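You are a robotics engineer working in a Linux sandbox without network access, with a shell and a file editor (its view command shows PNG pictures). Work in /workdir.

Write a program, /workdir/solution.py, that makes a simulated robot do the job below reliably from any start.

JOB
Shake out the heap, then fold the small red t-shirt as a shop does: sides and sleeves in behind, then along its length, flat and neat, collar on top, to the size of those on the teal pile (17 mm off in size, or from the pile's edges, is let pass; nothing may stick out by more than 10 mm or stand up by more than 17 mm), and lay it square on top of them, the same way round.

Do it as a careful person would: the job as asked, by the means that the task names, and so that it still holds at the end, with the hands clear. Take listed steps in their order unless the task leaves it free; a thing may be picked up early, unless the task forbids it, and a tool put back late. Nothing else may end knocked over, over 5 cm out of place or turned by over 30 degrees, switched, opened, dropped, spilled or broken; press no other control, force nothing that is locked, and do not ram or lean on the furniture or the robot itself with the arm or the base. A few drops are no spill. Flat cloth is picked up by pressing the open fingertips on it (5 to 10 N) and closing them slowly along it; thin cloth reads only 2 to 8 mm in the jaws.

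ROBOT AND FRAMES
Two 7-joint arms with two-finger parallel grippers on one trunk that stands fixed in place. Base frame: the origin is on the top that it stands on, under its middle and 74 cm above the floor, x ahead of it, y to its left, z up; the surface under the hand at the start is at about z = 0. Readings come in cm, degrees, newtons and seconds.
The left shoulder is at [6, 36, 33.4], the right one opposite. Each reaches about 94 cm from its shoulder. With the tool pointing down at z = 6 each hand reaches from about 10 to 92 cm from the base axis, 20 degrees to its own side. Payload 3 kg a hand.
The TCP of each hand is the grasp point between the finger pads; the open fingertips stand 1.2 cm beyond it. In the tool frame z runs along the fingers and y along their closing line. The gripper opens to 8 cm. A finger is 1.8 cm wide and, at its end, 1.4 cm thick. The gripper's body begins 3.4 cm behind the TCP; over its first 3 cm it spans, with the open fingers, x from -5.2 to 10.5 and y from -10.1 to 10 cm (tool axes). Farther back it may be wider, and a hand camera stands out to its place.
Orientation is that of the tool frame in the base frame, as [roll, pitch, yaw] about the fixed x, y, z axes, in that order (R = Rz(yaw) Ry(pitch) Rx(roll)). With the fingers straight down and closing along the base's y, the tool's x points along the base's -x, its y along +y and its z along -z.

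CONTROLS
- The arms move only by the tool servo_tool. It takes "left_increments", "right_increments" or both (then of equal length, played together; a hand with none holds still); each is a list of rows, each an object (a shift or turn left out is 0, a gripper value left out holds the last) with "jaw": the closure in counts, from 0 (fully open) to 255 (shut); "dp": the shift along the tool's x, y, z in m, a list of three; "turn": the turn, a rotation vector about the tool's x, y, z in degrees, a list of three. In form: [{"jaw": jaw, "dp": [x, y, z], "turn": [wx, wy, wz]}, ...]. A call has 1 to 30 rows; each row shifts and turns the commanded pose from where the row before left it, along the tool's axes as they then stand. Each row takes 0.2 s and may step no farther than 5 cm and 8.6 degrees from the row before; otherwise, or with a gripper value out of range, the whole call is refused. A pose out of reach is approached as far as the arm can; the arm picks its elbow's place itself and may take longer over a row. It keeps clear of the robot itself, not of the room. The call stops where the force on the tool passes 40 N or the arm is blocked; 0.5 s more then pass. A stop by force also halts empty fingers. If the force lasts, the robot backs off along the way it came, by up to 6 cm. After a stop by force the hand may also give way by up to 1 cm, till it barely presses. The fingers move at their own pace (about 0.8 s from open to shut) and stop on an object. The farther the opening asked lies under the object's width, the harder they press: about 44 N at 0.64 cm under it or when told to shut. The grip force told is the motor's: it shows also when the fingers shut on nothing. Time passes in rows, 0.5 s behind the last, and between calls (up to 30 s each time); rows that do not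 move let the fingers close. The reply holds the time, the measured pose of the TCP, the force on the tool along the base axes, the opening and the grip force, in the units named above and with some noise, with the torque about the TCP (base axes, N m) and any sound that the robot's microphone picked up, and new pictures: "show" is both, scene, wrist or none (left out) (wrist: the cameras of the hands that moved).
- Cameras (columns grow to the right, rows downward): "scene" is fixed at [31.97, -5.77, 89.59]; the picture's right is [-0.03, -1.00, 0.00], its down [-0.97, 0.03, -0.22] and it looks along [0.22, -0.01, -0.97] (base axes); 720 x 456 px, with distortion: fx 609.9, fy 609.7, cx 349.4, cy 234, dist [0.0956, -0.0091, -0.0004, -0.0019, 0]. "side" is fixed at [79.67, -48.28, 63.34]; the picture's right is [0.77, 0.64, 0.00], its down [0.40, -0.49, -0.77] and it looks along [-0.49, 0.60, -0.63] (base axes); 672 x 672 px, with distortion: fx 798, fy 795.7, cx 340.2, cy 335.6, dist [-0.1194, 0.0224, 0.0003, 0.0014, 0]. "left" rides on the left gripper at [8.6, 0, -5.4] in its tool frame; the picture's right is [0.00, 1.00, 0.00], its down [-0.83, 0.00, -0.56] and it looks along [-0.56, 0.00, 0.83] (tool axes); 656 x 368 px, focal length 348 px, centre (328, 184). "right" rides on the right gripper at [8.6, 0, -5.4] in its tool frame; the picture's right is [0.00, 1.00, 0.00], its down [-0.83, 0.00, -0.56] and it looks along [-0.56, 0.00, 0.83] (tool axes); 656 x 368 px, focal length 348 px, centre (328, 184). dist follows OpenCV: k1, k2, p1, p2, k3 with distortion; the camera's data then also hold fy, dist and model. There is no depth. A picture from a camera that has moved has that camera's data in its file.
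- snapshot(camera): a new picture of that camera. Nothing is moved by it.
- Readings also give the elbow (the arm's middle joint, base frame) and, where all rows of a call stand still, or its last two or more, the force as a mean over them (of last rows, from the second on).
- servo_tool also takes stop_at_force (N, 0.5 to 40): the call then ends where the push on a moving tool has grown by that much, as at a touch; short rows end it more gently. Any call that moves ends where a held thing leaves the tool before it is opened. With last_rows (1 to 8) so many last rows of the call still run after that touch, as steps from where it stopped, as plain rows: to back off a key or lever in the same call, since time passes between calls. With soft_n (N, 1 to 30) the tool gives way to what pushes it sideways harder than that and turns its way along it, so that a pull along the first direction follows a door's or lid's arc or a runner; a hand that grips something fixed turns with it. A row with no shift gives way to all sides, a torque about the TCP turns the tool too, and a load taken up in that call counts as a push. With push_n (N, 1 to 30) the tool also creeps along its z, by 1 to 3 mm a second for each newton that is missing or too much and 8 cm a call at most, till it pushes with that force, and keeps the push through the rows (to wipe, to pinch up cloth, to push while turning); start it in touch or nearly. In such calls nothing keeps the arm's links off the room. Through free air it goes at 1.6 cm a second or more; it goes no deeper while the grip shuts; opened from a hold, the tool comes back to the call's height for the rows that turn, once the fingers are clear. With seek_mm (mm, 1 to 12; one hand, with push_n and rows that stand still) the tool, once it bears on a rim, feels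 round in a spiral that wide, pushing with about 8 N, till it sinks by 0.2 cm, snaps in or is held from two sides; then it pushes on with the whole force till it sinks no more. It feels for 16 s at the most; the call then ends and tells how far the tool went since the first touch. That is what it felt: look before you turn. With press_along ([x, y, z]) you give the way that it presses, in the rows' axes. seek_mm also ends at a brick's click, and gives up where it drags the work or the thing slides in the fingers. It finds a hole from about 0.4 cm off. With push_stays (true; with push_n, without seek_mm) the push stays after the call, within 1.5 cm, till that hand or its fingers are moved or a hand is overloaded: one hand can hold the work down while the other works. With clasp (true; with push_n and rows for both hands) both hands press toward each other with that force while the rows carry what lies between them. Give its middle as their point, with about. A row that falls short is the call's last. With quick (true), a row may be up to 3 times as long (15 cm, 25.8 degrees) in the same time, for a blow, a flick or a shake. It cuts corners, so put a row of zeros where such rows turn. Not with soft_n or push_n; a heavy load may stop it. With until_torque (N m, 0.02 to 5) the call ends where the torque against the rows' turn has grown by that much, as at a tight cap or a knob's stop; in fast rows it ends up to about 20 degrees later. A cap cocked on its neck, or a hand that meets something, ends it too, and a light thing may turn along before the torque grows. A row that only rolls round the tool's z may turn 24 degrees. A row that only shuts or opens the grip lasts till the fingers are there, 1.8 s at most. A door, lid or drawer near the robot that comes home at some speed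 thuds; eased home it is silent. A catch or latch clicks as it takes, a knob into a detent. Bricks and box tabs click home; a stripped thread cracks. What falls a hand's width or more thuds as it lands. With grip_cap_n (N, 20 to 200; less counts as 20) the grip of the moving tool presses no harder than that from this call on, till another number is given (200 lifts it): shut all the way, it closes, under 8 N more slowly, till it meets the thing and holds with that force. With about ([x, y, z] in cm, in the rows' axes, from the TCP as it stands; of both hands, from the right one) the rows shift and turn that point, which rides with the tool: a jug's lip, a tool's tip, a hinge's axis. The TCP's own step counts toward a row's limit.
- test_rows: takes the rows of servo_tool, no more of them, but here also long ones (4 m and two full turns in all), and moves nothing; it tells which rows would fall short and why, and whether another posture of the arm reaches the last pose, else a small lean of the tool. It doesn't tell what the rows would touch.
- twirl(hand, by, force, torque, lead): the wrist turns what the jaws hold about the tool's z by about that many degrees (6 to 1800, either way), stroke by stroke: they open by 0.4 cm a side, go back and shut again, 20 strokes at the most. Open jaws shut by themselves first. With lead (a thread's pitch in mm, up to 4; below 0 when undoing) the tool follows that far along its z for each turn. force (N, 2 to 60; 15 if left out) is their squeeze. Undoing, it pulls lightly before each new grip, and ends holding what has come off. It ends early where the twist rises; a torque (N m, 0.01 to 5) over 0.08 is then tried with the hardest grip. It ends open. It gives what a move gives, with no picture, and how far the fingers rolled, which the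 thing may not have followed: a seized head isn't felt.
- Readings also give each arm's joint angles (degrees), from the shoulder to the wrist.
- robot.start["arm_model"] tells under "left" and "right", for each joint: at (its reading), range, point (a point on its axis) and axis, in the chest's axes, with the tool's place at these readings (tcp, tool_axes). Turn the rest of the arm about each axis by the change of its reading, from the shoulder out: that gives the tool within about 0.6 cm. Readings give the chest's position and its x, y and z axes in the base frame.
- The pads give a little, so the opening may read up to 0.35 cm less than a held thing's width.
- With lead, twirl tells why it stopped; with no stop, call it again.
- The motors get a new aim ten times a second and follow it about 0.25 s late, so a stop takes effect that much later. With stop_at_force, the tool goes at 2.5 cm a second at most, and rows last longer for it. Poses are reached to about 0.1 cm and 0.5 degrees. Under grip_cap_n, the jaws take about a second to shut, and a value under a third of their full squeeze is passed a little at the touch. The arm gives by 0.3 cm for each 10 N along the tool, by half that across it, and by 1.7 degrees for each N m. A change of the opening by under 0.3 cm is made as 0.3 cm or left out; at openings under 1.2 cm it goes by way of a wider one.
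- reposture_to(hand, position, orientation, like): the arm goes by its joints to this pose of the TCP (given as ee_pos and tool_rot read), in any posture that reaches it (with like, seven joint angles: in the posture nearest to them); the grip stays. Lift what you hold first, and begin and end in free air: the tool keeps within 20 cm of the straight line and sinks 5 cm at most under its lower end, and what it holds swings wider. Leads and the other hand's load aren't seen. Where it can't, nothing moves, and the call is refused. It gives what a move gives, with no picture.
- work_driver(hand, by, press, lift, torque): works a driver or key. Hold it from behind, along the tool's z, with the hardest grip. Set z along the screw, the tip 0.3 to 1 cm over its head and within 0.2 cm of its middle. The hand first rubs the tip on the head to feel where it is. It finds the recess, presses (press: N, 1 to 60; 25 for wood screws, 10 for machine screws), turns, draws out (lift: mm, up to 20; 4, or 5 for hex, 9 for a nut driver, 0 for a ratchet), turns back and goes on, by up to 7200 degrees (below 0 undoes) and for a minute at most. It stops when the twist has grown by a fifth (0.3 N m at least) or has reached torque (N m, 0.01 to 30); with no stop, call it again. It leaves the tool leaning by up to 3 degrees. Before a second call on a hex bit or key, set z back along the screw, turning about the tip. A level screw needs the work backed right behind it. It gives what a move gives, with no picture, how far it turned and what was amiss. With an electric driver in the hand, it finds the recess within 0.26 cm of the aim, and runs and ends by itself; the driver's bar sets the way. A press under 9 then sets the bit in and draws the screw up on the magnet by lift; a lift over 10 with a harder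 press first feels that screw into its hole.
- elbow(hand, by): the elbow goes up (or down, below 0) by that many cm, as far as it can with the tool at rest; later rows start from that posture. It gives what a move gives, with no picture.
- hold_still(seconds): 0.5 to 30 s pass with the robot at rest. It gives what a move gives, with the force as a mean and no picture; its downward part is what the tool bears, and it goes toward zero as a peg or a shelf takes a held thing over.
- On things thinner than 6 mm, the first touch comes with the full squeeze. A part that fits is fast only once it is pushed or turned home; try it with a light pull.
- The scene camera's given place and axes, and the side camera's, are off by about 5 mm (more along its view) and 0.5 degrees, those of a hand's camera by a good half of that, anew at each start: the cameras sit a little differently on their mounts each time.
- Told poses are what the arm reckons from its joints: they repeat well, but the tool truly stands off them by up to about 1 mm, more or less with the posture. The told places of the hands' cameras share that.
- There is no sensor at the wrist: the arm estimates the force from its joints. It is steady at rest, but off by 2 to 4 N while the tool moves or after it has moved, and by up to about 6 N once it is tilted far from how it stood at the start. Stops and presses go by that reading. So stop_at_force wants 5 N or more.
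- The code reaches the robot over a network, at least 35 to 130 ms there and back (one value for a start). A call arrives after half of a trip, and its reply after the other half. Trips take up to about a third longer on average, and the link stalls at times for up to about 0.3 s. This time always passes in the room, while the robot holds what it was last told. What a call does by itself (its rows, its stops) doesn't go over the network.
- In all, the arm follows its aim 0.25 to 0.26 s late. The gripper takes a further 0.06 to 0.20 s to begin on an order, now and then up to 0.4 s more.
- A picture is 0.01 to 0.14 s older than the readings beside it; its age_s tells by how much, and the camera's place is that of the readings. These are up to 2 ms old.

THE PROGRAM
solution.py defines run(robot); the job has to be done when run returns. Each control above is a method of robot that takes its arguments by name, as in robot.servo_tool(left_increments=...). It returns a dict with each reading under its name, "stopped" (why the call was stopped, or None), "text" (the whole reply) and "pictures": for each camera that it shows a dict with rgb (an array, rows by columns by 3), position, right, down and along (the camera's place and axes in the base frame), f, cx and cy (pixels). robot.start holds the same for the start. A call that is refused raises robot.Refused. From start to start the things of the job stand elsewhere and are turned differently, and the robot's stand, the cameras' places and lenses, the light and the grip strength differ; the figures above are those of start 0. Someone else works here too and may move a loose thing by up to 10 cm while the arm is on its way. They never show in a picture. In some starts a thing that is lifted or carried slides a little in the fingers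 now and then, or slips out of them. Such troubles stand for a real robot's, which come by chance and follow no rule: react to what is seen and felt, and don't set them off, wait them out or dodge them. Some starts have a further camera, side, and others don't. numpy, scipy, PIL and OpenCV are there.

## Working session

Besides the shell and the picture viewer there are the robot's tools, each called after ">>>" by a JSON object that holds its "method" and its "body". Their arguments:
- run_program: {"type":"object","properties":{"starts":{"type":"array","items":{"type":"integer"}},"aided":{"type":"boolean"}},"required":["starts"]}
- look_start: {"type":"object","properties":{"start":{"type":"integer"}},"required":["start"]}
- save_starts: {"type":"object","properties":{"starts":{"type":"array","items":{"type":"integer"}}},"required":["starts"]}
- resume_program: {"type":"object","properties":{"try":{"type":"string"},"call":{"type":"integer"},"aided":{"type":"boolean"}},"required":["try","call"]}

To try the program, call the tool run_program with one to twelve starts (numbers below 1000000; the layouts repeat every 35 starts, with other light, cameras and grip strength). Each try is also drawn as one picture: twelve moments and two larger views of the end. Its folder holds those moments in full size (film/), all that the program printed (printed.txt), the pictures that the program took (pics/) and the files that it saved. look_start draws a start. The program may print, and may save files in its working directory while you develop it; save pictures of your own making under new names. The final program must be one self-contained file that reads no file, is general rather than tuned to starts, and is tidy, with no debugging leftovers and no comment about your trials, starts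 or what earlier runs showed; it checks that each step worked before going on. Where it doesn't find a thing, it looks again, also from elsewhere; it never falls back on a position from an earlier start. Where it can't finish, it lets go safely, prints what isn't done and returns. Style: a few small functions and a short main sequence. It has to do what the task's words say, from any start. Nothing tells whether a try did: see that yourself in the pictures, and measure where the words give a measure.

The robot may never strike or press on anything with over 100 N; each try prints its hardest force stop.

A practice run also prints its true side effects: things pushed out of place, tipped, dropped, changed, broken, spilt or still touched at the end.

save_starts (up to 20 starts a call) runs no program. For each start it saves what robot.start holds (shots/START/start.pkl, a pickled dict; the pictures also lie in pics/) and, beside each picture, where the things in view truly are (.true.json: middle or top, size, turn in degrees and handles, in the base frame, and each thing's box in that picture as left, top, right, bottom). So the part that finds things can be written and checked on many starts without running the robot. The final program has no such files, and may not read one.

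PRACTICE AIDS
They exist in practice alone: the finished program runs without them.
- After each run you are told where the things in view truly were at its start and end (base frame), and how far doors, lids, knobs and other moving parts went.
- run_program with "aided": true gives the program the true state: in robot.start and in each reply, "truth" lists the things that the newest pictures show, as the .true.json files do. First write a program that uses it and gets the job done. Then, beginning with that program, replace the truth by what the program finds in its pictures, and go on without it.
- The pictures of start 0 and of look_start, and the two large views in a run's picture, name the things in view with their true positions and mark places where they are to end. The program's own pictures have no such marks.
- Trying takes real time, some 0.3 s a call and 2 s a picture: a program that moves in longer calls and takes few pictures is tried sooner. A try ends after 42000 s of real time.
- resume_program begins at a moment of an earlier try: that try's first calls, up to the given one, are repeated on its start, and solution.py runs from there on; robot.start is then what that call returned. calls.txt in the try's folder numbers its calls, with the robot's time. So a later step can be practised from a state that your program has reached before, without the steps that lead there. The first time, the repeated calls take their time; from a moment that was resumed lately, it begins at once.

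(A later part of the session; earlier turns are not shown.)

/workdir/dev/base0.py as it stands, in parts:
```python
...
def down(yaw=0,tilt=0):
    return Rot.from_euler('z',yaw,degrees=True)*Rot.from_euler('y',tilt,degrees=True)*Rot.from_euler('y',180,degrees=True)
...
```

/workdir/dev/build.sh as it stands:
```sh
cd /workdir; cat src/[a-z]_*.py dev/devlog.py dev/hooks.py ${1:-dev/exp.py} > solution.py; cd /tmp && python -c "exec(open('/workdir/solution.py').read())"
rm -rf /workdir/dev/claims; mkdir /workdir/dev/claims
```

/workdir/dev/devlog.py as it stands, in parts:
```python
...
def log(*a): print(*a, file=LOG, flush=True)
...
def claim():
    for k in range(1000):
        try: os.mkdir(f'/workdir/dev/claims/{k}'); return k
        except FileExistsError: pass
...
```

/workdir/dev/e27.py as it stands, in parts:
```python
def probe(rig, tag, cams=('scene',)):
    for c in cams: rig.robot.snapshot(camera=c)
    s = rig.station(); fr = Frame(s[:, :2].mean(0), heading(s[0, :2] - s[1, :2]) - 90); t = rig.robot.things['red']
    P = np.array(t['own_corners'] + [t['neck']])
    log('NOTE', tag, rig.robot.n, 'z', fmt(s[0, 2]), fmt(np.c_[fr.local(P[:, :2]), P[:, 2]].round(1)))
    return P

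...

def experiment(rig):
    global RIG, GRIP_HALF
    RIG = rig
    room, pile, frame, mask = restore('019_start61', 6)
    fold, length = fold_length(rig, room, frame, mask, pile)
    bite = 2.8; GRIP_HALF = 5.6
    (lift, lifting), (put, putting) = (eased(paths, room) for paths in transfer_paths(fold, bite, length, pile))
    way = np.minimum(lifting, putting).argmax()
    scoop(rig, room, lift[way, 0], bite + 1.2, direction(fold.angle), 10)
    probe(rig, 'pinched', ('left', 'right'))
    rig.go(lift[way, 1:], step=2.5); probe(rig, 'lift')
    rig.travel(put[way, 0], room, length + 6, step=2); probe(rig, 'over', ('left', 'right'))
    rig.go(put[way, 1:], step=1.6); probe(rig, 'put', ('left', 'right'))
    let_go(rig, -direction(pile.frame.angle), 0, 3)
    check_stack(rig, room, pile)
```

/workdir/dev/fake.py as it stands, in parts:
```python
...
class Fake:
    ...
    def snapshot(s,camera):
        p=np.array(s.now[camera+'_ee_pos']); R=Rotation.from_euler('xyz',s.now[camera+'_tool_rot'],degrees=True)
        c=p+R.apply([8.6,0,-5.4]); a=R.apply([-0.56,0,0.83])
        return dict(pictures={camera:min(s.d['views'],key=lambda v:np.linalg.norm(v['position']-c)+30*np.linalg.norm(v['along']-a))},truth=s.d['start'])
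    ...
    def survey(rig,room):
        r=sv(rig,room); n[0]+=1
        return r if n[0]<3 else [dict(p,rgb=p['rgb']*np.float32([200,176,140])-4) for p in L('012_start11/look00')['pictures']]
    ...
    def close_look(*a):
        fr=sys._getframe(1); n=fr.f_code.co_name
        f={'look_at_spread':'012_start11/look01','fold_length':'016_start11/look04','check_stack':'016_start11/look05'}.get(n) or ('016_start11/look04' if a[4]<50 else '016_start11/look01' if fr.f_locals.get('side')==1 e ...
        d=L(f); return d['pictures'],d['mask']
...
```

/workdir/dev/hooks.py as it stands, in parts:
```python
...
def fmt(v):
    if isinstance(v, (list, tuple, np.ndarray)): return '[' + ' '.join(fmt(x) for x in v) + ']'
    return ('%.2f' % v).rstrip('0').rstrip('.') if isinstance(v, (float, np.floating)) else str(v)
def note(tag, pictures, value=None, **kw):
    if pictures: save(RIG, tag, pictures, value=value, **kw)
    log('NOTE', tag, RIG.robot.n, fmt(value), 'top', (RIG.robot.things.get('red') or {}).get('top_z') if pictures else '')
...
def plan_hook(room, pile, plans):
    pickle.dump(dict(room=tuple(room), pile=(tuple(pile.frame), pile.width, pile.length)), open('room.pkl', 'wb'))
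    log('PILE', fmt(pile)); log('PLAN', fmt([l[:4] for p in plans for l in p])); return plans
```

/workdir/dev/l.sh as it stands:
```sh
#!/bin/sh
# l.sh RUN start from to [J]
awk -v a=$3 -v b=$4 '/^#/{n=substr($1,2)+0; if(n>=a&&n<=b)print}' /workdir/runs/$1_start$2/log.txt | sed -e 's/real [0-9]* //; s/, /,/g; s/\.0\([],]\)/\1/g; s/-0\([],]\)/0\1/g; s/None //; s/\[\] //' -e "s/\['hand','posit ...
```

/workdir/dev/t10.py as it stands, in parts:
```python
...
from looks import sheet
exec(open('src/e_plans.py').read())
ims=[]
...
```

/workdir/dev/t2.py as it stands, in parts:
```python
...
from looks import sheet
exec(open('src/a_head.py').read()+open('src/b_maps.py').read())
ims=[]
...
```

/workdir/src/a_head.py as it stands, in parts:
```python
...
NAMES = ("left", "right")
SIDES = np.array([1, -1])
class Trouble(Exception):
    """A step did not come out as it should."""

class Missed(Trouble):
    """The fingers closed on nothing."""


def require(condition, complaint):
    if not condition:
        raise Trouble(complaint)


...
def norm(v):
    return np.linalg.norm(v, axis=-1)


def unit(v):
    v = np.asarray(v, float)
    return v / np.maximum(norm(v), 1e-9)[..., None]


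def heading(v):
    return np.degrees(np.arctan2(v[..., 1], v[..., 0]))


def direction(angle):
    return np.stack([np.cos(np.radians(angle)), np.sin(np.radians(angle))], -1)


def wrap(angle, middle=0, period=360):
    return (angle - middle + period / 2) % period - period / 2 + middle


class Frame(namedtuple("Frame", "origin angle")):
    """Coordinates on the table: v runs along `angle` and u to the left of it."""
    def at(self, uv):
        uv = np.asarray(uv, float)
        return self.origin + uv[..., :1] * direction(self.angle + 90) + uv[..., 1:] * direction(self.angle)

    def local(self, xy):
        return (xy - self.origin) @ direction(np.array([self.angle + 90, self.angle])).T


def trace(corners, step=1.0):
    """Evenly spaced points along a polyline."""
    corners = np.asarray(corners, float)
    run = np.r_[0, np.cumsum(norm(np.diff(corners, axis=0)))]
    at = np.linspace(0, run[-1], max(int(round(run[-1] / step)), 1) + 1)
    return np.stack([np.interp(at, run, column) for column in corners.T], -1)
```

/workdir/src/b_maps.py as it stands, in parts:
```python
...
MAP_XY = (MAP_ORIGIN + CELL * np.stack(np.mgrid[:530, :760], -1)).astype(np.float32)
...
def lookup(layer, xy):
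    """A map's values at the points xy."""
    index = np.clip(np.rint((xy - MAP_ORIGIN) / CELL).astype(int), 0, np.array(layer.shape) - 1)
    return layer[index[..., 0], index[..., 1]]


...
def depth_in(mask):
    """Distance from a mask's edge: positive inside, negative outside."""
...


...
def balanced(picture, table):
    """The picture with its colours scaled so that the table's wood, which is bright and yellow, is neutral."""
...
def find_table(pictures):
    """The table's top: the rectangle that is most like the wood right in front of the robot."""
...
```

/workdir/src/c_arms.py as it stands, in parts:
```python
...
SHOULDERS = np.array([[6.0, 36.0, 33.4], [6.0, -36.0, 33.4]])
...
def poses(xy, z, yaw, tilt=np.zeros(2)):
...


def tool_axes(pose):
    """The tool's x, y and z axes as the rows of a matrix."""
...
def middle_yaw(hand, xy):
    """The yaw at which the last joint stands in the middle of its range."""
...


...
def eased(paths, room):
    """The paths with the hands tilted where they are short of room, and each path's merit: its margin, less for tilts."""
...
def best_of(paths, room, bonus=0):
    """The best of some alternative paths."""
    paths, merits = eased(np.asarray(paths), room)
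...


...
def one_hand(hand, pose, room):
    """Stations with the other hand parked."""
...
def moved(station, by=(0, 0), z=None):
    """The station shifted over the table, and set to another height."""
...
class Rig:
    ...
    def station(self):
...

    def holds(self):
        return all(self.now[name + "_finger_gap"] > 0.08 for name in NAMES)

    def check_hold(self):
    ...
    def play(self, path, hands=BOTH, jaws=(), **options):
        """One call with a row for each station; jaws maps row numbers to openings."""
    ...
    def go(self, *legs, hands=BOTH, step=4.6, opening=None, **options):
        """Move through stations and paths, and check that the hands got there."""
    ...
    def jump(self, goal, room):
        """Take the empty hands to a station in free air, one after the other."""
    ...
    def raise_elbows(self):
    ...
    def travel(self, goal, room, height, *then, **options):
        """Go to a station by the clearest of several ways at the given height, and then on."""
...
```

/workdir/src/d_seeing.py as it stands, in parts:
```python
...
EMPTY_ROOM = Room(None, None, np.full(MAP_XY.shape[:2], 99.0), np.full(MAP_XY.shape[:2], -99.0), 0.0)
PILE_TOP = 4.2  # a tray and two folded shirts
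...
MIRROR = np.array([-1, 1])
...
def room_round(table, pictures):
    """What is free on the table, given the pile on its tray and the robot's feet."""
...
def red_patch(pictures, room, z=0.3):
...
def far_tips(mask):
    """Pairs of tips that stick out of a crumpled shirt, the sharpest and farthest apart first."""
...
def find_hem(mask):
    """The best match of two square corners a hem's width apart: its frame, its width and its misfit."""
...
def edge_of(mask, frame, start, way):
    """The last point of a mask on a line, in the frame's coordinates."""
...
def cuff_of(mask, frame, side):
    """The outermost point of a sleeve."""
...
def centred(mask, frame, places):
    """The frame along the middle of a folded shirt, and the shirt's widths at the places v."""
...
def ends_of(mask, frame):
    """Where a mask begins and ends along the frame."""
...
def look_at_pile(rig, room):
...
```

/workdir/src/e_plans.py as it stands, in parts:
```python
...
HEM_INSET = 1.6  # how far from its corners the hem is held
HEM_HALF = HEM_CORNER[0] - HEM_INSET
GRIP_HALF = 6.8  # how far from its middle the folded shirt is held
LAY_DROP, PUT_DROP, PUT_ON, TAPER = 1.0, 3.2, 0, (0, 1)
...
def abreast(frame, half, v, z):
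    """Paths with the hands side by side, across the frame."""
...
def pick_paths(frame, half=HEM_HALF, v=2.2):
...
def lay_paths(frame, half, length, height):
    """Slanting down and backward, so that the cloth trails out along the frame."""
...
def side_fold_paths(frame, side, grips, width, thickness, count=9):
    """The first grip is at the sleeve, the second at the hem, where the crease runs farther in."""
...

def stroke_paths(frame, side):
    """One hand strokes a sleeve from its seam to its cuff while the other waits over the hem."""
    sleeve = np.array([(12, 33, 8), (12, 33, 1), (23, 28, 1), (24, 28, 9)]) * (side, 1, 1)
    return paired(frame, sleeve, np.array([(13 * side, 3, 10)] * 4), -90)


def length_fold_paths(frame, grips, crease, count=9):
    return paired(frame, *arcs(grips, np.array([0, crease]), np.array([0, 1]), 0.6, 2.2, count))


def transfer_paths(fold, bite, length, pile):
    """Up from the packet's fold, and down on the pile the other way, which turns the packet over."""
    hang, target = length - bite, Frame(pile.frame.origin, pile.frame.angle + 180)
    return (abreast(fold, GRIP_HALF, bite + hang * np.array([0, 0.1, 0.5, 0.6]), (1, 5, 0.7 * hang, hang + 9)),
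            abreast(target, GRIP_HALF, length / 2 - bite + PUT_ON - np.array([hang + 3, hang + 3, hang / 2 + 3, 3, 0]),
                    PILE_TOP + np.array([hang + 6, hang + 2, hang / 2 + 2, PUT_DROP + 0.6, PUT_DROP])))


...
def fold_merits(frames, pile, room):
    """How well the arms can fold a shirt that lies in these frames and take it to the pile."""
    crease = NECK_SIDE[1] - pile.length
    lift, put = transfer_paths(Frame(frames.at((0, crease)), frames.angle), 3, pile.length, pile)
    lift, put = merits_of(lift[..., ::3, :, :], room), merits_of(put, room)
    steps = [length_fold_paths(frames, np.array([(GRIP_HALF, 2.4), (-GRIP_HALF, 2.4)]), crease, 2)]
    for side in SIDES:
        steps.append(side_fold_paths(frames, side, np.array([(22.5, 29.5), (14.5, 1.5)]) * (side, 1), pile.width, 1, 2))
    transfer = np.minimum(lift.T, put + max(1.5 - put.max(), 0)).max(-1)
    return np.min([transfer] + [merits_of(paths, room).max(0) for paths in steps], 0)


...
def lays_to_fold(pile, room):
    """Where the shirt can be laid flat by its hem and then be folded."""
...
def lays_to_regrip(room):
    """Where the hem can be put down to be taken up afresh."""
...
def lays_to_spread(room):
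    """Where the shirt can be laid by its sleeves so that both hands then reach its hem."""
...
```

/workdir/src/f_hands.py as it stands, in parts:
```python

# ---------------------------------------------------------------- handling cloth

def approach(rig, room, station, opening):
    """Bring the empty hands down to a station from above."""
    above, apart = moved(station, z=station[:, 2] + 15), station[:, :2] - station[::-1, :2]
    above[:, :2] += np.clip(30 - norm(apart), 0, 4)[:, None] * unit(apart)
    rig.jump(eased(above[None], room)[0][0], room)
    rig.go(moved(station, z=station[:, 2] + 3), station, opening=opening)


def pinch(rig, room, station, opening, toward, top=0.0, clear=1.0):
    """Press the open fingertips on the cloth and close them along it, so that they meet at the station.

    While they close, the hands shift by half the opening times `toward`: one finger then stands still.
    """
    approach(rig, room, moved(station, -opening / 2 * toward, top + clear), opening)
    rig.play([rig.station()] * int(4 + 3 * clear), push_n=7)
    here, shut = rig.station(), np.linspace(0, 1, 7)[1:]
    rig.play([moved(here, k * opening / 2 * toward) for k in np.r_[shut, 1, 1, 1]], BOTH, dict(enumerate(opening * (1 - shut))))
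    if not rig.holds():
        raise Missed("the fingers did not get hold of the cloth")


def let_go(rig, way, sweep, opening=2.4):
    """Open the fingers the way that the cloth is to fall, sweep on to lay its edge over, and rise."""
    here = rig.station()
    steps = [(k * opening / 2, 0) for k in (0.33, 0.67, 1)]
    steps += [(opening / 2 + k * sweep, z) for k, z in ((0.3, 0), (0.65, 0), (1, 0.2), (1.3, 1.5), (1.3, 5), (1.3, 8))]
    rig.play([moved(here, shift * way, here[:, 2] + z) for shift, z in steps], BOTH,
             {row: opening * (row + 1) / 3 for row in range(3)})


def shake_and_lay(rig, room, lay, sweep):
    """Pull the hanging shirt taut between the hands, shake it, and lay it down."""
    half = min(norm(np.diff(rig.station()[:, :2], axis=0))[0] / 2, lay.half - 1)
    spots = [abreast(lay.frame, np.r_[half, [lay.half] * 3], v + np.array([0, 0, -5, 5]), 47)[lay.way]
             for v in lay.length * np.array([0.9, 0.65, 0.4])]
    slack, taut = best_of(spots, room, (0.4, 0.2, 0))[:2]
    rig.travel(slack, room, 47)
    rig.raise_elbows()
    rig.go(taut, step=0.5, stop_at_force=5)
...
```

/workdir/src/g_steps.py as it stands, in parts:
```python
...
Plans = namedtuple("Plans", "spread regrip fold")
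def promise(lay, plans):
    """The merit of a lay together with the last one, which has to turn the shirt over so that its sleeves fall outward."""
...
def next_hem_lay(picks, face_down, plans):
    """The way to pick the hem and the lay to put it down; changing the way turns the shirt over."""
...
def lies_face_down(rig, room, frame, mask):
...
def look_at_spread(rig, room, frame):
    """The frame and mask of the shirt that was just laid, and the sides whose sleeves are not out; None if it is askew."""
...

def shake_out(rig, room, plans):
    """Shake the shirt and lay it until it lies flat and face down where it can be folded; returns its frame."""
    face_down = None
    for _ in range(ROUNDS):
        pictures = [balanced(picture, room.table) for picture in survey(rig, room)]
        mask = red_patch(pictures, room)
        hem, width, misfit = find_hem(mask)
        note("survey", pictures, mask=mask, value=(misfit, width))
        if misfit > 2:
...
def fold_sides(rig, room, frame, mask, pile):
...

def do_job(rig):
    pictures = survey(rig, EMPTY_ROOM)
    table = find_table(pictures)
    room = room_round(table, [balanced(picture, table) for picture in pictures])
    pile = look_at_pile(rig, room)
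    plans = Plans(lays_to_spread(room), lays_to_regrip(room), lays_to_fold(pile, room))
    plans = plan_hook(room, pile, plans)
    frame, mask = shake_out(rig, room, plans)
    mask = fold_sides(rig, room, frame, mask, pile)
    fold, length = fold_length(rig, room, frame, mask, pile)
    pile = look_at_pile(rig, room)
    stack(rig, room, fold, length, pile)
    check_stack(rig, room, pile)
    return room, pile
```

View /workdir/viz/b.jpg

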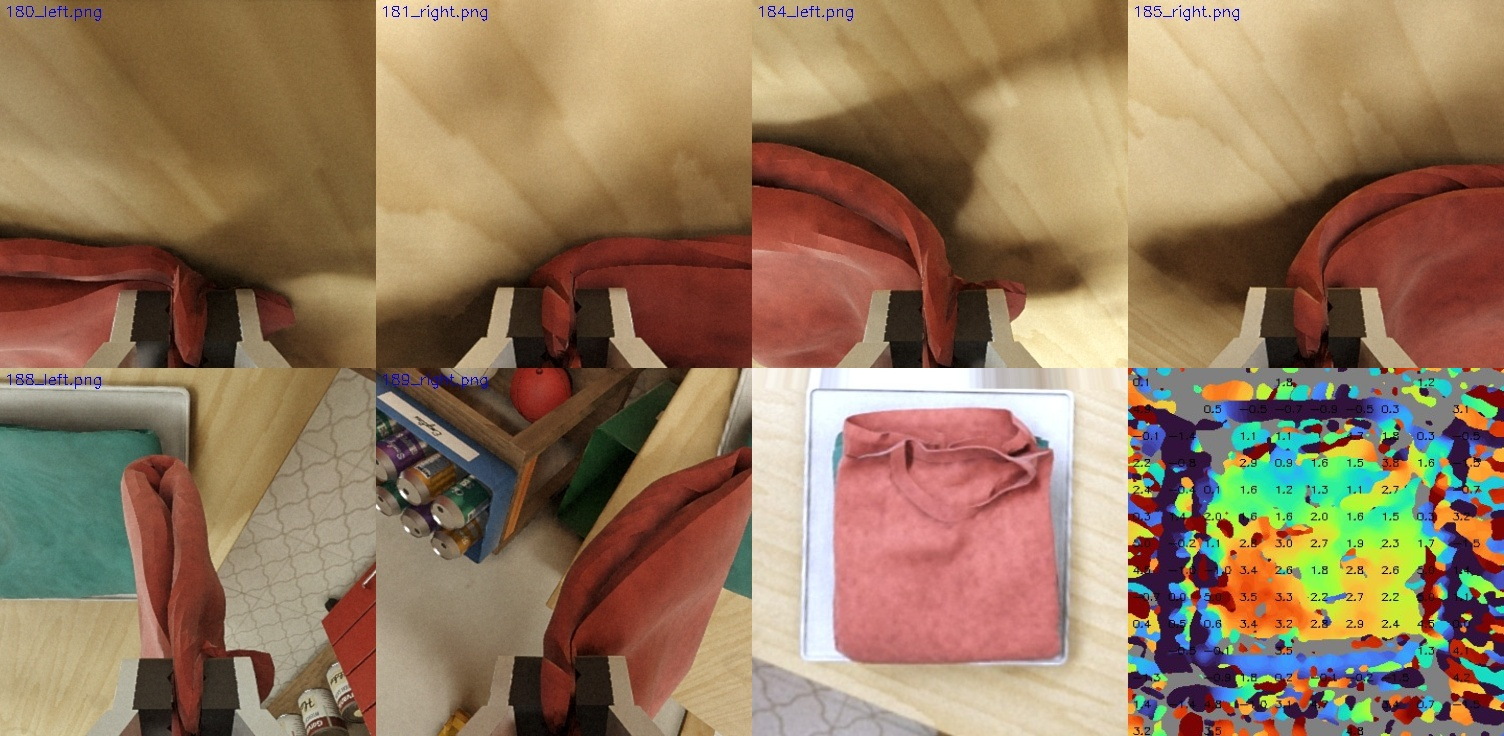

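```bash
cd /workdir && cat dev/fk.py; sh dev/l.sh 027 61 15 21 J | sed 's/ F\[[^]]*\]//g' | cut -c1-260; sh dev/l.sh 024 61 17 28 J | sed 's/.* J / J /'
```

```text
exec(open('/workdir/dev/v.py').read().split("if __name__")[0])
import re
DH=[(0,33.3,0),(0,0,-90),(0,31.6,90),(8.25,0,90),(-8.25,38.4,-90),(0,0,90),(8.8,0,90)]
SPH={1:[(0,-7,0,6),(0,-3,0,6),(0,0,-12,6),(0,0,-17,6),(0,-4,-6,6)],2:[(0,0,3,6),(0,0,7,6),(0,-12,0,6),(0,-17,0,6),(0,-6,4,6)],3:[(0,0,-6,5),(0,0,-10,6),(8,6,0,5.5),(8,2,0,5.5)],4:[(0,0,2,5.5),(0,0,6,5.5),(-8,9.5,0,6),(-8,6,0,5.5)],
5:[(0,5.5,0,5),(0,8,0,5),(0,0,-22,6),(0,5,-18,5),(0,8,-14,3),(0,8.5,-11,3),(0,9,-8,3),(0,9.5,-5,3)],6:[(0,0,0,5),(8.5,3.5,0,5),(8.5,-1,0,4.8)],7:[(0,0,7,4.6)]}
def fk(h,J):
    q=np.array(J,float)*((-1,1,-1,-1,-1,1,-1) if h==0 else (1,1,1,-1,1,1,1)); q[5]=180-J[5]
    T=np.eye(4); T[:3,3]=(6,36*SIDES[h],0.1); out=[]
    for (a,d,al),t in zip(DH,np.radians(q)):
        al=np.radians(al); c,s,ca,sa=np.cos(t),np.sin(t),np.cos(al),np.sin(al)
        T=T@np.array([[c,-s,0,a],[s*ca,c*ca,-sa,-d*sa],[s*sa,c*sa,ca,d*ca],[0,0,0,1]]); out.append(T)
    return out
def spheres(h,J,pose,mirror=(1,1)):
    T=fk(h,J); S=[]
    for k,v in SPH.items():
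        for x in v:
            p=np.array(x[:3],float); p[2 if k in (2,4,6) else 1]*=mirror[h]; S.append(np.r_[T[k-1][:3,:3]@p+T[k-1][:3,3],x[3],k])
    ax=tool_axes(pose)
    for x in [(0,y,z,3) for y in (-7,-3,3,7) for z in (-7.5,-10)]+[(8.6,0,-7,2.6)]: S.append(np.r_[pose[:3]+np.array(x[:3])@ax,x[3],8])
    return np.array(S)
def states(pat='runs/01[79]_*/log.txt'):
    for f in sorted(glob.glob(pat)):
        for l in open(f):
            if l.startswith('#') and ' J ' in l:
                P=np.array([eval(x) for x in re.findall(r' [lr] (\[[^\]]*\])',l)]); J=[eval(x) for x in re.findall(r'\[[^\]]*\]',l.split(' J ')[1])]
                yield f[5:8]+'/'+f[14:-8]+l.split()[0],P,J,l
def gap(P,J,mirror=(1,1)):
    a,b=(spheres(h,J[h],P[h],mirror) for h in BOTH); D=norm(a[:,None,:3]-b[:,:3])-a[:,None,3]-b[:,3]; i,j=np.unravel_index(D.argmin(),D.shape); return D.min(),int(a[i,4]),int(b[j,4])
def azim(h,J,P):
    T=fk(h,J); w=T[5][:3,3]; top=T[6][:3,3]; return wrap(heading(w-top)-heading(SHOULDERS[h]-top)),norm(w-SHOULDERS[h])
#15 clk 314.5 l [48.2,-6.5,17.6,-131.2,-1.8,-17.3] g2.43 r [35.6,-21,17.6,48.6,4.3,-10.4] g2.4 repos J [35,16,9,124,22,32,-106] [61,-25,-34,164,-36,45,10] E [19,26,62] [6,-45,65]
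#16 clk 316.6 l [45.5,-9.5,2.6,-131.2,-1.8,-17.3] g4.03 r [38.1,-17.8,2.5,49,10.5,-2.8] g4.0 4 servo J [37,36,12,121,27,14,-110] [62,20,-36,160,-40,-6,20] E [25,20,54] [18,-23,61]
#17 clk 319.0 l [45.5,-10.1,0.9,-131,-1.7,-17.2] g4.03 r [38.6,-17.9,0.7,48.9,10.6,-2.7] g4.0 ['push_n'] 9 servo J [38,39,12,119,26,13,-110] [61,25,-34,159,-39,-10,20] E [26,19,53] [20,-21,59]
#18 clk 321.1 l [46.3,-10.8,0.9,-131.5,-1.3,-17.3] g1.41 r [39.3,-18.6,0.8,49.3,10.8,-3.2] g1.38 stopped in row 8 (left hand): the arm was blocked (forearm o 15 servo J [38,40,11,117,25,13,-109] [60,25,-35,158,-40,-9,19] E [26,19,53] [20,-22,59]
#21 clk 322.1 l [46.4,-10.8,1,-131.5,-1.4,-17] g1.34 r [39.2,-18.6,0.9,49.2,10.4,-3.1] g1.34 stopped in row 1 (left hand): the arm was blocked (arm near  13 servo J [38,40,11,117,25,14,-109] [58,24,-34,158,-41,-8,20] E [26,18,53] [20,-22,60]
 J [38,39,10,114,18,26,-101] [4,20,15,156,-46,8,14] E [26,19,53] [24,-33,61]
 J [39,41,9,110,16,29,-100] [1,20,16,154,-45,8,10] E [26,18,52] [24,-33,60]
 J [36,36,10,75,15,69,-92] [-26,-20,37,143,15,54,-49] E [26,20,54] [4,-29,65]
 J [15,-21,-4,146,20,63,-74] [3,26,55,101,-23,65,-40] E [3,37,66] [24,-28,60]
 J [14,7,-7,136,26,48,-87] [15,48,42,85,-34,61,-41] E [18,34,64] [31,-24,50]
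 J [-8,28,12,123,30,27,-98] [25,64,29,65,-49,44,-38] E [28,37,58] [33,-19,41]
```

```bash
cd /workdir && cp -r src dev/src_027 && python - <<'E'
def sub(f,a,b):
    s=open(f).read(); assert a in s,(f,a); open(f,'w').write(s.replace(a,b))
def between(f,a,b,new):
    s=open(f).read(); i=s.index(a); j=s.index(b,i) if b else len(s); open(f,'w').write(s[:i]+new+s[j:])
between('src/a_head.py','class Missed','def require','')
P='src/e_plans.py'
sub(P,'GRIP_HALF = 6.8  # how far from its middle the folded shirt is held','''GRIP_HALF = 7.0  # how far from its middle the hem is held once the sides are in
CARRY_HALF = 5.9  # the same for the packet's fold; held farther out, the sides swing out as it hangs''')
sub(P,'abreast(fold, GRIP_HALF, bite','abreast(fold, CARRY_HALF, bite')
sub(P,'abreast(target, GRIP_HALF,','abreast(target, CARRY_HALF,')
sub(P,'[hang + 6, hang + 2, hang / 2 + 2,','[hang + 7, hang + 2.5, hang / 2 + 2.5,')
between(P,'def stroke_paths','def length_fold_paths','''def single_paths(frame, line, room):
    """Paths of either hand alone through a line of [u, v, z], with its fingers closing across the frame."""
    xy = frame.at(line[:, :2])
    return np.stack([one_hand(hand, poses(xy, line[:, 2], wrap(frame.angle, middle_yaw(hand, xy.mean(0)), 180)), room)
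                     for hand in BOTH])


''')
open('src/f_hands.py','w').write('''

# ---------------------------------------------------------------- handling cloth

def approach(rig, room, station, opening, hands=BOTH):
    """Bring the empty hands down to a station from above."""
    above, apart = station.copy(), station[:, :2] - station[::-1, :2]
    above[:, :2] += np.clip(30 - norm(apart), 0, 4)[:, None] * unit(apart)
    above[hands, 2] += 15
    rig.jump(eased(above[None], room)[0][0], room)
    rig.go(moved(station, z=station[:, 2] + 3), station, hands=hands, opening=opening)


def pinch(rig, room, station, opening, toward, clear=1.0, hands=BOTH):
    """Press the open fingertips on the cloth and close them along it, to meet at the station; tells whether they hold it.

    While they close, the hands shift by half the opening times `toward`: one finger then stands still.
    """
    start = moved(station, -opening / 2 * toward)
    start[hands, :3] -= clear * tool_axes(start)[hands, 2]
    approach(rig, room, start, opening, hands)
    rig.play([rig.station()] * int(4 + 3 * clear), hands, push_n=7)
    here, shut = rig.station(), np.linspace(0, 1, 7)[1:]
    rig.play([moved(here, k * opening / 2 * toward) for k in np.r_[shut, 1, 1, 1]], hands, dict(enumerate(opening * (1 - shut))))
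    rig.go(moved(rig.station(), z=here[:, 2] + 1), hands=hands, opening=0)
    if rig.holds(hands):
        return True
    let_go(rig, -toward, 1, hands=hands)
    return False


def let_go(rig, way, sweep, opening=2.4, hands=BOTH):
    """Open the fingers the way that the cloth is to fall, sweep on to lay its edge over, and rise."""
    here = rig.station()
    steps = [(k * opening / 2, 0) for k in (0.33, 0.67, 1)]
    steps += [(opening / 2 + k * sweep, z) for k, z in ((0.3, 0), (0.65, 0), (1, 0.2), (1.3, 1.5), (1.3, 5), (1.3, 8))]
    rig.play([moved(here, shift * way, here[:, 2] + z) for shift, z in steps], hands,
             {row: opening * (row + 1) / 3 for row in range(3)})


def shake_and_lay(rig, room, lay, sweep):
    """Pull the hanging shirt taut between the hands, shake it, and lay it down."""
    half = min(norm(np.diff(rig.station()[:, :2], axis=0))[0] / 2, lay.half - 1)
    spots = [abreast(lay.frame, np.r_[half, [lay.half] * 3], v + np.array([0, 0, -5, 5]), 47)[lay.way]
             for v in lay.length * np.array([0.9, 0.65, 0.4])]
    slack, taut = best_of(spots, room, (0.4, 0.2, 0))[:2]
    rig.travel(slack, room, 47)
    rig.raise_elbows()
    rig.go(taut, step=0.5, stop_at_force=5)
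    rig.check_hold()
    here = rig.station()
    flick = np.r_[5 * direction(lay.frame.angle), 2, 0, 0, 0]
    half = norm(np.diff(here[:, :2], axis=0))[0] / 2 - (0.5 if rig.now["stopped"] else 0.1)
    here[:, :2] = here[:, :2].mean(0) + half * unit(here[:, :2] - here[:, :2].mean(0))
    rig.play([here + k * flick for k in (0, 1, -1, 1, -1, 0, 0, 0)], quick=True)
    rig.check_hold()
    rig.go(eased(lay_paths(lay.frame, half, lay.length, lay.height)[lay.way], room)[0], step=3.5)
    rig.check_hold()
    let_go(rig, -direction(lay.frame.angle), sweep, 4)


def spread_by_tips(rig, room, mask, lay):
    """Take the shirt by two far tips, which lets its hem fall free."""
    paths, bonus = [], []
    for (a, b), worth in zip(*far_tips(mask)):
        paths += list(pick_paths(Frame((a + b) / 2, heading(a - b) - 90), norm(a - b) / 2 - 1.6, 0))
        bonus += [2 * worth] * 2
    path = best_of(paths, room, np.array(bonus))
    if pinch(rig, room, path[0], 3.5, np.array([0.1, 0]), clear=3):
        rig.go(path[1:])
        shake_and_lay(rig, room, lay, 0)


def fold_over(rig, room, path, way, opening):
    """Pinch the cloth at the start of a path, carry it over and lay it down; tells whether the fingers got hold of it."""
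    if not pinch(rig, room, moved(path[0], z=0), opening, way):
        return False
    rig.go(path[1:-1], step=1.6)
    rig.check_hold()
    let_go(rig, way, 2)
    return True


def alone(frame, line, room):
    """The better hand's path through a line of [u, v, z], and that hand."""
    paths, merits = eased(single_paths(frame, np.asarray(line, float), room), room)
    hand = int(np.argmax(merits - 0.02 * np.abs(norm(frame.at(line[0][:2]) - SHOULDERS[:, :2]) - 50)))
    return paths[hand], (hand,)


def fetch(rig, room, mask, goal):
    """Carry the shirt with one hand to a free place."""
    spot = MAP_XY.reshape(-1, 2)[(depth_in(mask) + np.minimum(np.abs(room.pile_depth), 5)).argmax()]
    top, far = room.pile_top * (lookup(room.pile_depth, spot) > -3), norm(goal - spot)
    path, hands = alone(Frame(spot, heading(goal - spot)), [(0, 0, top), (0, 0, 47), (0, far - 8, 47), (0, far + 8, 4)], room)
    if pinch(rig, room, path[0], 4, np.array([0.1, 0]), 4, hands):
        rig.go(path[1:], hands=hands)
        let_go(rig, unit(goal - spot), 0, 5, hands)


def stroke_sleeve(rig, room, frame, side):
    """Stroke a sleeve from its seam to its cuff."""
    path, hands = alone(frame, np.array([(12, 33, 8), (12, 33, 1), (23, 28, 1), (24, 28, 9)]) * (side, 1, 1), room)
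    approach(rig, room, path[0], 0, hands)
    rig.go(path[1:], hands=hands, step=1.3)


def pat(rig, room, frame, lines, z, opening=2.0, spacing=4.0):
    """Press the cloth down to the height z, spot by spot along a polyline of [u, v]."""
    spots = trace(lines, spacing)[:, ::-1] * MIRROR
    path, hands = alone(Frame(frame.origin, frame.angle + 90), np.c_[spots, np.full(len(spots), min(z, 3))], EMPTY_ROOM)
    path[..., 4:] = path[norm(path[..., 4:]).sum(1).argmax(), :, 4:]
    approach(rig, room, moved(path[0], z=np.maximum(path[0, :, 2], z + 3.5)), opening, hands)
    for first in range(0, len(path), 6):
        rig.play([moved(spot, z=z + up) for spot in path[first:first + 6] for up in (3.5, 0.8, 0, 0, 3.5)], hands)
        require(not rig.now["stopped"], "the patting was cut short")
''')
sub('src/c_arms.py','''    def holds(self):
        return all(self.now[name + "_finger_gap"] > 0.08 for name in NAMES)''','''    def holds(self, hands=BOTH):
        return all(self.now[NAMES[hand] + "_finger_gap"] > 0.08 for hand in hands)''')
G='src/g_steps.py'
between(G,'def shake_out','def do_job','''def smooth_sleeves(rig, room, frame, mask, short):
    """Stroke out the sleeves that lie folded; returns the shirt's frame and mask, or None if one stays tucked under."""
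    for _ in range(2):
        if short:
            for side in short:
                stroke_sleeve(rig, room, frame, side)
            frame, mask, short = look_at_spread(rig, room, frame)
    return (frame, mask) if short == [] else None


def shake_out(rig, room, plans):
    """Shake the shirt and lay it until it lies flat and face down where it can be folded; returns its frame and mask."""
    face_down, spread = None, max(plans.spread, key=lambda lay: promise(lay, plans))
    for _ in range(ROUNDS):
        pictures = [balanced(picture, room.table) for picture in survey(rig, room)]
        mask = red_patch(pictures, room)
        hem, width, misfit = find_hem(mask)
        note("survey", pictures, mask=mask, value=(misfit, width))
        paths, picks = eased(pick_paths(hem, width / 2 - HEM_INSET), room) if misfit < 2 else (None, np.zeros(2))
        if room.pile_depth[mask].max() > 4 or picks.max() < -1.5:
            fetch(rig, room, mask, spread.frame.at((0, 20)))
            face_down = None
        elif paths is None:
            spread_by_tips(rig, room, mask, spread)
            face_down = None
        else:
            way, lay = next_hem_lay(picks, face_down, plans)
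            note("hem", None, value=(picks, way, lay.way, lay.next_way, lay.frame))
            if not pinch(rig, room, paths[way, 0], 3.2, direction(hem.angle)):
                continue
            rig.go(paths[way, 1:])
            shake_and_lay(rig, room, lay, 2 * (way != lay.way))
            if face_down is not None:
                face_down = face_down == (way == lay.way)
            if lay.next_way is None:
                frame, mask, short = look_at_spread(rig, room, lay.frame)
                if short is not None:
                    face_down = lies_face_down(rig, room, frame, mask)
                if face_down and (flat := smooth_sleeves(rig, room, frame, mask, short)):
                    return flat
    raise Trouble("the shirt does not come to lie flat")


ROUNDS, THICK = 6, 1.5


def fold_side(rig, room, frame, mask, side, width):
    """Fold one side and its sleeve in over the back; returns the new mask."""
    thickness = THICK + np.array([0.6 * (side < 0), 0])  # the second sleeve comes to lie on the first
    for bite in (2.2, 2.6, 3.0):
        hem = edge_of(mask, frame, (side * 12, 10), (0, -1))[1]
        corner = edge_of(mask, frame, (0, hem + 2.5), (side, 0))
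        grips = np.array([cuff_of(mask, frame, side) - (side * (bite + 0.6), 1), corner - (side * bite, 1.1)])
        path = best_of(side_fold_paths(frame, side, grips, width, thickness[:, None, None]), room)
        folded = fold_over(rig, room, path, direction(frame.angle - 90 * side), bite + 1.2)
        pictures, mask = close_look(rig, room, frame, (21, 0.5), 60)
        if folded:
            break
    edges = np.array([edge_of(mask, frame, (0, v), (side, 0))[0] for v in (4, 12, 20, 28, 36)])
    note("side", pictures, mask=mask, frame=tuple(frame), value=edges)
    require(np.abs(side * edges - width / 2).max() < 3.5, "a side is not folded in straight")
    return mask


def fold_length(rig, room, frame, mask, pile):
    """Fold the hem up to the collar; returns the frame of the fold and the packet's length."""
    for bite in (2.4, 2.8, 3.2):
        frame, _ = centred(mask, frame, np.arange(4, 38, 3))
        grips = np.array([edge_of(mask, frame, (side * GRIP_HALF, 10), (0, -1)) + (0, bite) for side in SIDES])
        crease = ends_of(mask, frame)[1] - pile.length
        path = best_of(length_fold_paths(frame, grips, crease - CREASE), room)
        if fold_over(rig, room, path, direction(frame.angle), bite + 1.2):
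            break
        _, mask = close_look(rig, room, frame, (21, 0.5), 60)
    pictures, mask = close_look(rig, room, frame, (crease + pile.length / 2, 1.2), 42)
    frame, widths = centred(mask, frame, crease + np.linspace(0.15, 0.75, 7) * pile.length)
    start, end = ends_of(mask, frame)
    note("length", pictures, mask=mask, frame=tuple(frame), value=(widths, start - crease, end - start))
    require(max(abs(widths.max() - pile.width), abs(end - start - pile.length)) < 2.5, "the packet has the wrong size")
    return Frame(frame.at((0, start)), frame.angle), end - start


CREASE = 1.3


def stack(rig, room, fold, length, pile, bite=3.0):
    """Take the packet by its fold and lay it on the pile, collar up."""
    (lift, lifting), (put, putting) = (eased(paths, room) for paths in transfer_paths(fold, bite, length, pile))
    way = np.minimum(lifting, putting).argmax()
    require(any(pinch(rig, room, lift[way, 0], bite + 1.5, direction(fold.angle), 1.5) for _ in range(2)),
            "the fingers do not get hold of the packet")
    probe(rig, "pinched")
    rig.go(lift[way, 1:], step=2)
    rig.travel(put[way, 0], room, length + 6, step=2)
    probe(rig, "over")
    rig.check_hold()
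    rig.go(put[way, 1:], step=1.6)
    rig.check_hold()
    probe(rig, "put")
    let_go(rig, -direction(pile.frame.angle), 0, 3)


def check_stack(rig, room, pile):
    pictures, mask = close_look(rig, room, pile.frame, (0, PILE_TOP + 1.2), 42)
    ends = np.percentile(pile.frame.local(MAP_XY[mask]), (0.05, 99.95), axis=0)
    note("pile", pictures, mask=mask, frame=tuple(pile.frame), value=(ends - np.outer((-0.5, 0.5), pile[1:])).ravel())


''')
sub(G,'''    mask = fold_sides(rig, room, frame, mask, pile)
''','''    for side in SIDES:
        mask = fold_side(rig, room, frame, mask, side, pile.width)
''')
open('dev/hooks.py','a').write('''def probe(rig, tag, cams=('left', 'right')):
    if 'red' not in rig.robot.things: return
    for c in cams: rig.robot.snapshot(camera=c)
    s = rig.station(); fr = Frame(s[:, :2].mean(0), heading(s[0, :2] - s[1, :2]) - 90); t = rig.robot.things['red']
    P = np.array(t['own_corners'] + [t['neck']])
    log('NOTE', tag, rig.robot.n, 'z', fmt(s[:, 2]), 'tilt', fmt(norm(s[:, 4:]).round()), fmt(np.c_[fr.local(P[:, :2]), P[:, 2]].round(1)))
''')
open('dev/e28.py','w').write('''def experiment(rig):
    global RIG, TAPER, ROUNDS
    RIG = rig; k = claim(); ROUNDS = 5
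    TAPER = ((0.7, 0.3), (0.7, -0.3))[k % 2]; PATS = k // 2 % 2
    log('NOTE PARAMS', TAPER, PATS)
    pictures = survey(rig, EMPTY_ROOM)
    table = find_table(pictures)
    room = room_round(table, [balanced(picture, table) for picture in pictures])
    pile = look_at_pile(rig, room)
    plans = plan_hook(room, pile, Plans(lays_to_spread(room), lays_to_regrip(room), lays_to_fold(pile, room)))
    globals()['facing_hook'] = lambda frame, said: True
    frame, mask = shake_out(rig, room, plans)
    for side in SIDES:
        mask = fold_side(rig, room, frame, mask, side, pile.width)
    if PATS:
        for side in SIDES:
            pat(rig, room, frame, [edge_of(mask, frame, (0, v), (side, 0)) - (0.4 * side, 0) for v in (19, 10, 1.5)], 0.6, 0, 2.5)
        pictures, mask = close_look(rig, room, frame, (21, 0.5), 60)
        note("sidepat", pictures, mask=mask, frame=tuple(frame), value=centred(mask, frame, np.arange(4, 38, 8))[1])
    fold, length = fold_length(rig, room, frame, mask, pile)
    pile = look_at_pile(rig, room)
    stack(rig, room, fold, length, pile)
    check_stack(rig, room, pile)
    pat(rig, room, pile.frame, [(8, 7), (8, -9), (4, -9), (4, 7), (-4, 7), (-4, -9), (-8, -9), (-8, 7)], PILE_TOP + 1.5)
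    check_stack(rig, room, pile)
''')
E
sh dev/build.sh dev/e28.py; python dev/fake.py all; grep NOTE /tmp/log.txt | cut -c1-150; rm -rf dev/claims/*; (python dev/t9.py 0 1 2 3 4 5 6 7 8 9 10 11 12 13 14 15 16 > /tmp/a.txt &  python dev/t9.py 17 18 19 20 21 22 23 24 25 26 27 28 29 30 31 32 34 > /tmp/b.txt; wait); cat /tmp/a.txt /tmp/b.txt
```

```text
TROUBLE 225 the shirt does not come to lie flat

NOTE PARAMS (0.7, 0.3) 0
NOTE survey 29 [2.9 24.53] top 10.1
NOTE survey 54 [1.3 30.36] top 10.1
NOTE hem 54 [[2.03 -1.49] 0 0 None [[22.5 5] -30]] top 
NOTE flat 67 [0.5 [20.45 20.15]] top 10.1
NOTE neck 67 0.55 top 10.1
NOTE flat 77 [0.5 [20.45 20.15]] top 10.1
NOTE flat 87 [0.5 [20.45 20.15]] top 10.1
NOTE survey 100 [1.3 30.36] top 10.1
NOTE hem 100 [[2.03 -1.49] 0 0 None [[22.5 5] -30]] top 
NOTE flat 113 [0.5 [20.45 20.15]] top 10.1
NOTE neck 113 0.55 top 10.1
NOTE flat 123 [0.5 [20.45 20.15]] top 10.1
NOTE flat 133 [0.5 [20.45 20.15]] top 10.1
NOTE survey 146 [1.3 30.36] top 10.1
NOTE hem 146 [[2.03 -1.49] 0 0 None [[22.5 5] -30]] top 
NOTE flat 159 [0.5 [20.45 20.15]] top 10.1
NOTE neck 159 0.55 top 10.1
NOTE flat 169 [0.5 [20.45 20.15]] top 10.1
NOTE flat 179 [0.5 [20.45 20.15]] top 10.1
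NOTE survey 192 [1.3 30.36] top 10.1
NOTE hem 192 [[2.03 -1.49] 0 0 None [[22.5 5] -30]] top 
NOTE flat 205 [0.5 [20.45 20.15]] top 10.1
NOTE neck 205 0.55 top 10.1
NOTE flat 215 [0.5 [20.45 20.15]] top 10.1
NOTE flat 225 [0.5 [20.45 20.15]] top 10.1
 0 23s  20   0  -30:  2.3 /  50  10 -110:  1.9 | regrip [4.5 2.8 3.1 4.3] spread [2.6 3.  2.8 2.3] put [ 2.9 -0.7]
 1 22s  25   0  -30:  2.5 /  45  12  -90:  2.1 | regrip [4.6 3.2 3.5 4.6] spread [2.9 3.8 3.4 2.5] put [ 1.9 -9.3]
 2 24s  15  -2  -20:  2.1 /  50   8 -120:  1.8 | regrip [3.2 2.8 3.3 3.9] spread [2.5 2.8 2.5 2.2] put [ 1.3 -4.2]
 3 25s  38  25  -90:  2.0 /  50 -15  120:  1.7 | regrip [3.6 3.3 3.1 3.5] spread [2.5 2.5 2.4 2.2] put [ -1.2 -21.3]
 4 18s  52 -38   90:  0.4 /  60   2 -100:  1.7 | regrip [4.6 2.6 2.7 4.6] spread [2.7 4.2 4.4 1.8] put [-2.2  1.7]
 5 23s  22  -2  -40:  1.9 /  45   2 -100: -0.1 | regrip [3.7 2.5 2.5 2.9] spread [2.2 2.7 2.6 1.8] put [ 1.3 -3.8]
 6 24s  22  -5  -30:  1.9 /  48   5 -110:  0.4 | regrip [3.8 2.6 3.  3.5] spread [2.2 2.9 2.6 1.8] put [ 1.7 -4.3]
 7 27s  15  -2  -20:  2.1 /  48  12 -110:  1.8 | regrip [3.3 2.9 3.4 3.9] spread [2.5 2.7 2.6 2.2] put [ 1.4 -3.8]
 8 27s  18   2  -30:  2.0 /  45  10 -110:  1.9 | regrip [3.5 2.9 3.1 3.5] spread [2.5 2.6 2.4 2.2] put [ 1.6 -3.8]
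 9 27s  15  -2  -20:  2.0 /  45  12 -110:  1.8 | regrip [3.5 2.9 3.1 3.5] spread [2.5 2.7 2.4 2.3] put [ 1.3 -4.1]
10 17s  50 -35   90:  1.8 /  60  10 -130:  1.1 | regrip [4.6 2.8 3.1 4.6] spread [2.9 4.6 4.6 2.2] put [-0.9 -6.6]
11 25s  18   2  -30:  2.2 /  50  10 -110:  1.9 | regrip [4.  2.8 3.1 4.5] spread [2.6 3.  2.7 2.3] put [ 1.6 -3.8]
12 24s  25 -25   50:  2.1 /  48  12 -110:  2.1 | regrip [4.5 3.2 3.5 4.6] spread [2.9 3.5 3.5 2.5] put [ -1.3 -17.8]
13  5s  18  48 -120: -7.9 /  15  48 -130: -8.6 | regrip [ 0.8 -1.4 -4.2  1.3] spread [-7.3  0.4  0.3 -5.7] put [  2.4 -17.1]
14 25s  20  -2  -30:  1.9 /  45 -32  120:  1.6 | regrip [4.  2.8 3.1 3.9] spread [2.4 2.6 2.4 2.3] put [ 2.2 -1.2]
15 25s  15  -2  -20:  1.9 /  42  15 -100:  1.9 | regrip [3.4 3.  3.4 3.9] spread [2.4 2.4 2.4 2.1] put [  1.3 -13.5]
16 14s  30 -22   10:  1.5 /  60  -2 -140: -0.4 | regrip [4.6 2.6 2.8 4.6] spread [2.6 4.6 4.6 1.4] put [ 0.3 -3.6]
17 23s  20   0  -30:  2.1 /  50  10 -110:  2.1 | regrip [4.6 2.9 3.5 4.6] spread [2.6 3.2 3.1 2.6] put [ 1.4 -4.2]
18 14s  30 -22   10:  1.4 /  58  -2 -110:  1.2 | regrip [4.6 2.6 2.8 4.6] spread [2.4 4.6 4.6 1.3] put [-0.1 -0.3]
19  6s  22 -32  -10: -5.6 /  72  -2  170: -3.9 | regrip [ 2.6 -1.   0.3  2.8] spread [-2.3  2.9  2.5 -2.3] put [ 1.4 -4.1]
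20 18s  48  12 -120:  0.9 /  48  10 -120:  1.0 | regrip [2.7 2.8 2.5 3. ] spread [2.2 2.2 2.1 1.9] put [ 1.9 -1.8]
21 25s  18   2  -30:  1.9 /  45  10 -110:  1.9 | regrip [3.5 2.9 3.1 3.5] spread [2.4 2.6 2.4 2.2] put [  2.  -10.3]
22 27s  18   0  -30:  2.1 /  48  10 -110:  2.0 | regrip [3.5 2.9 3.2 3.5] spread [2.5 2.7 2.5 2.2] put [ 1.7 -3.9]
23 28s  18   0  -30:  2.1 /  48  12 -110:  1.9 | regrip [3.8 3.  3.5 4.6] spread [2.7 2.8 2.7 2.5] put [  1.  -11.5]
24 26s  25   0  -40:  2.1 /  50   5 -120:  0.8 | regrip [4.2 2.6 3.  4.4] spread [2.3 2.7 2.6 2. ] put [ 1.7 -9.4]
25 27s  15   0  -20:  1.7 /  50  12 -120:  1.5 | regrip [3.5 3.2 2.9 3.2] spread [2.5 2.6 2.5 2.4] put [  1.4 -16. ]
26 25s  25   0  -40:  2.2 /  50   5 -120:  0.9 | regrip [4.2 2.6 3.1 4.1] spread [2.3 3.6 2.8 2. ] put [ 2.1 -8.1]
27 27s  32  25  -80:  2.0 /  50 -18  120:  2.0 | regrip [3.6 3.3 3.3 3.8] spread [2.8 2.8 2.7 2.5] put [ -3.4 -22.5]
28 23s  25   0  -30:  2.2 /  50  10 -110:  2.2 | regrip [4.6 3.2 3.5 4.6] spread [3.1 3.8 3.2 2.5] put [  1.6 -12.3]
29 25s  18  -5    0:  2.1 /  50 -25  110:  2.1 | regrip [4.5 3.3 3.5 4.6] spread [3.1 3.6 2.7 2.5] put [ -2.1 -18.6]
30 17s  22  -5  -40:  1.0 /  42 -28  130: -2.1 | regrip [3.2 2.2 2.5 3.2] spread [2.1 3.8 2.8 0.9] put [ 1.5 -8.5]
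31 25s  42 -22  100:  2.1 /  48 -25  120:  2.0 | regrip [3.4 3.2 3.5 4.2] spread [2.7 2.7 2.4 2.3] put [  1.5 -19.2]
32 24s  18   0  -30:  2.1 /  48  12 -110:  1.9 | regrip [3.9 3.1 3.5 4.3] spread [2.9 2.9 2.6 2.3] put [  1.3 -10.5]
34 25s  48 -25  110:  2.1 /  48 -25  110:  2.1 | regrip [3.4 3.3 3.5 3.8] spread [2.5 2.6 2.9 2.3] put [  1.3 -19.6]
```

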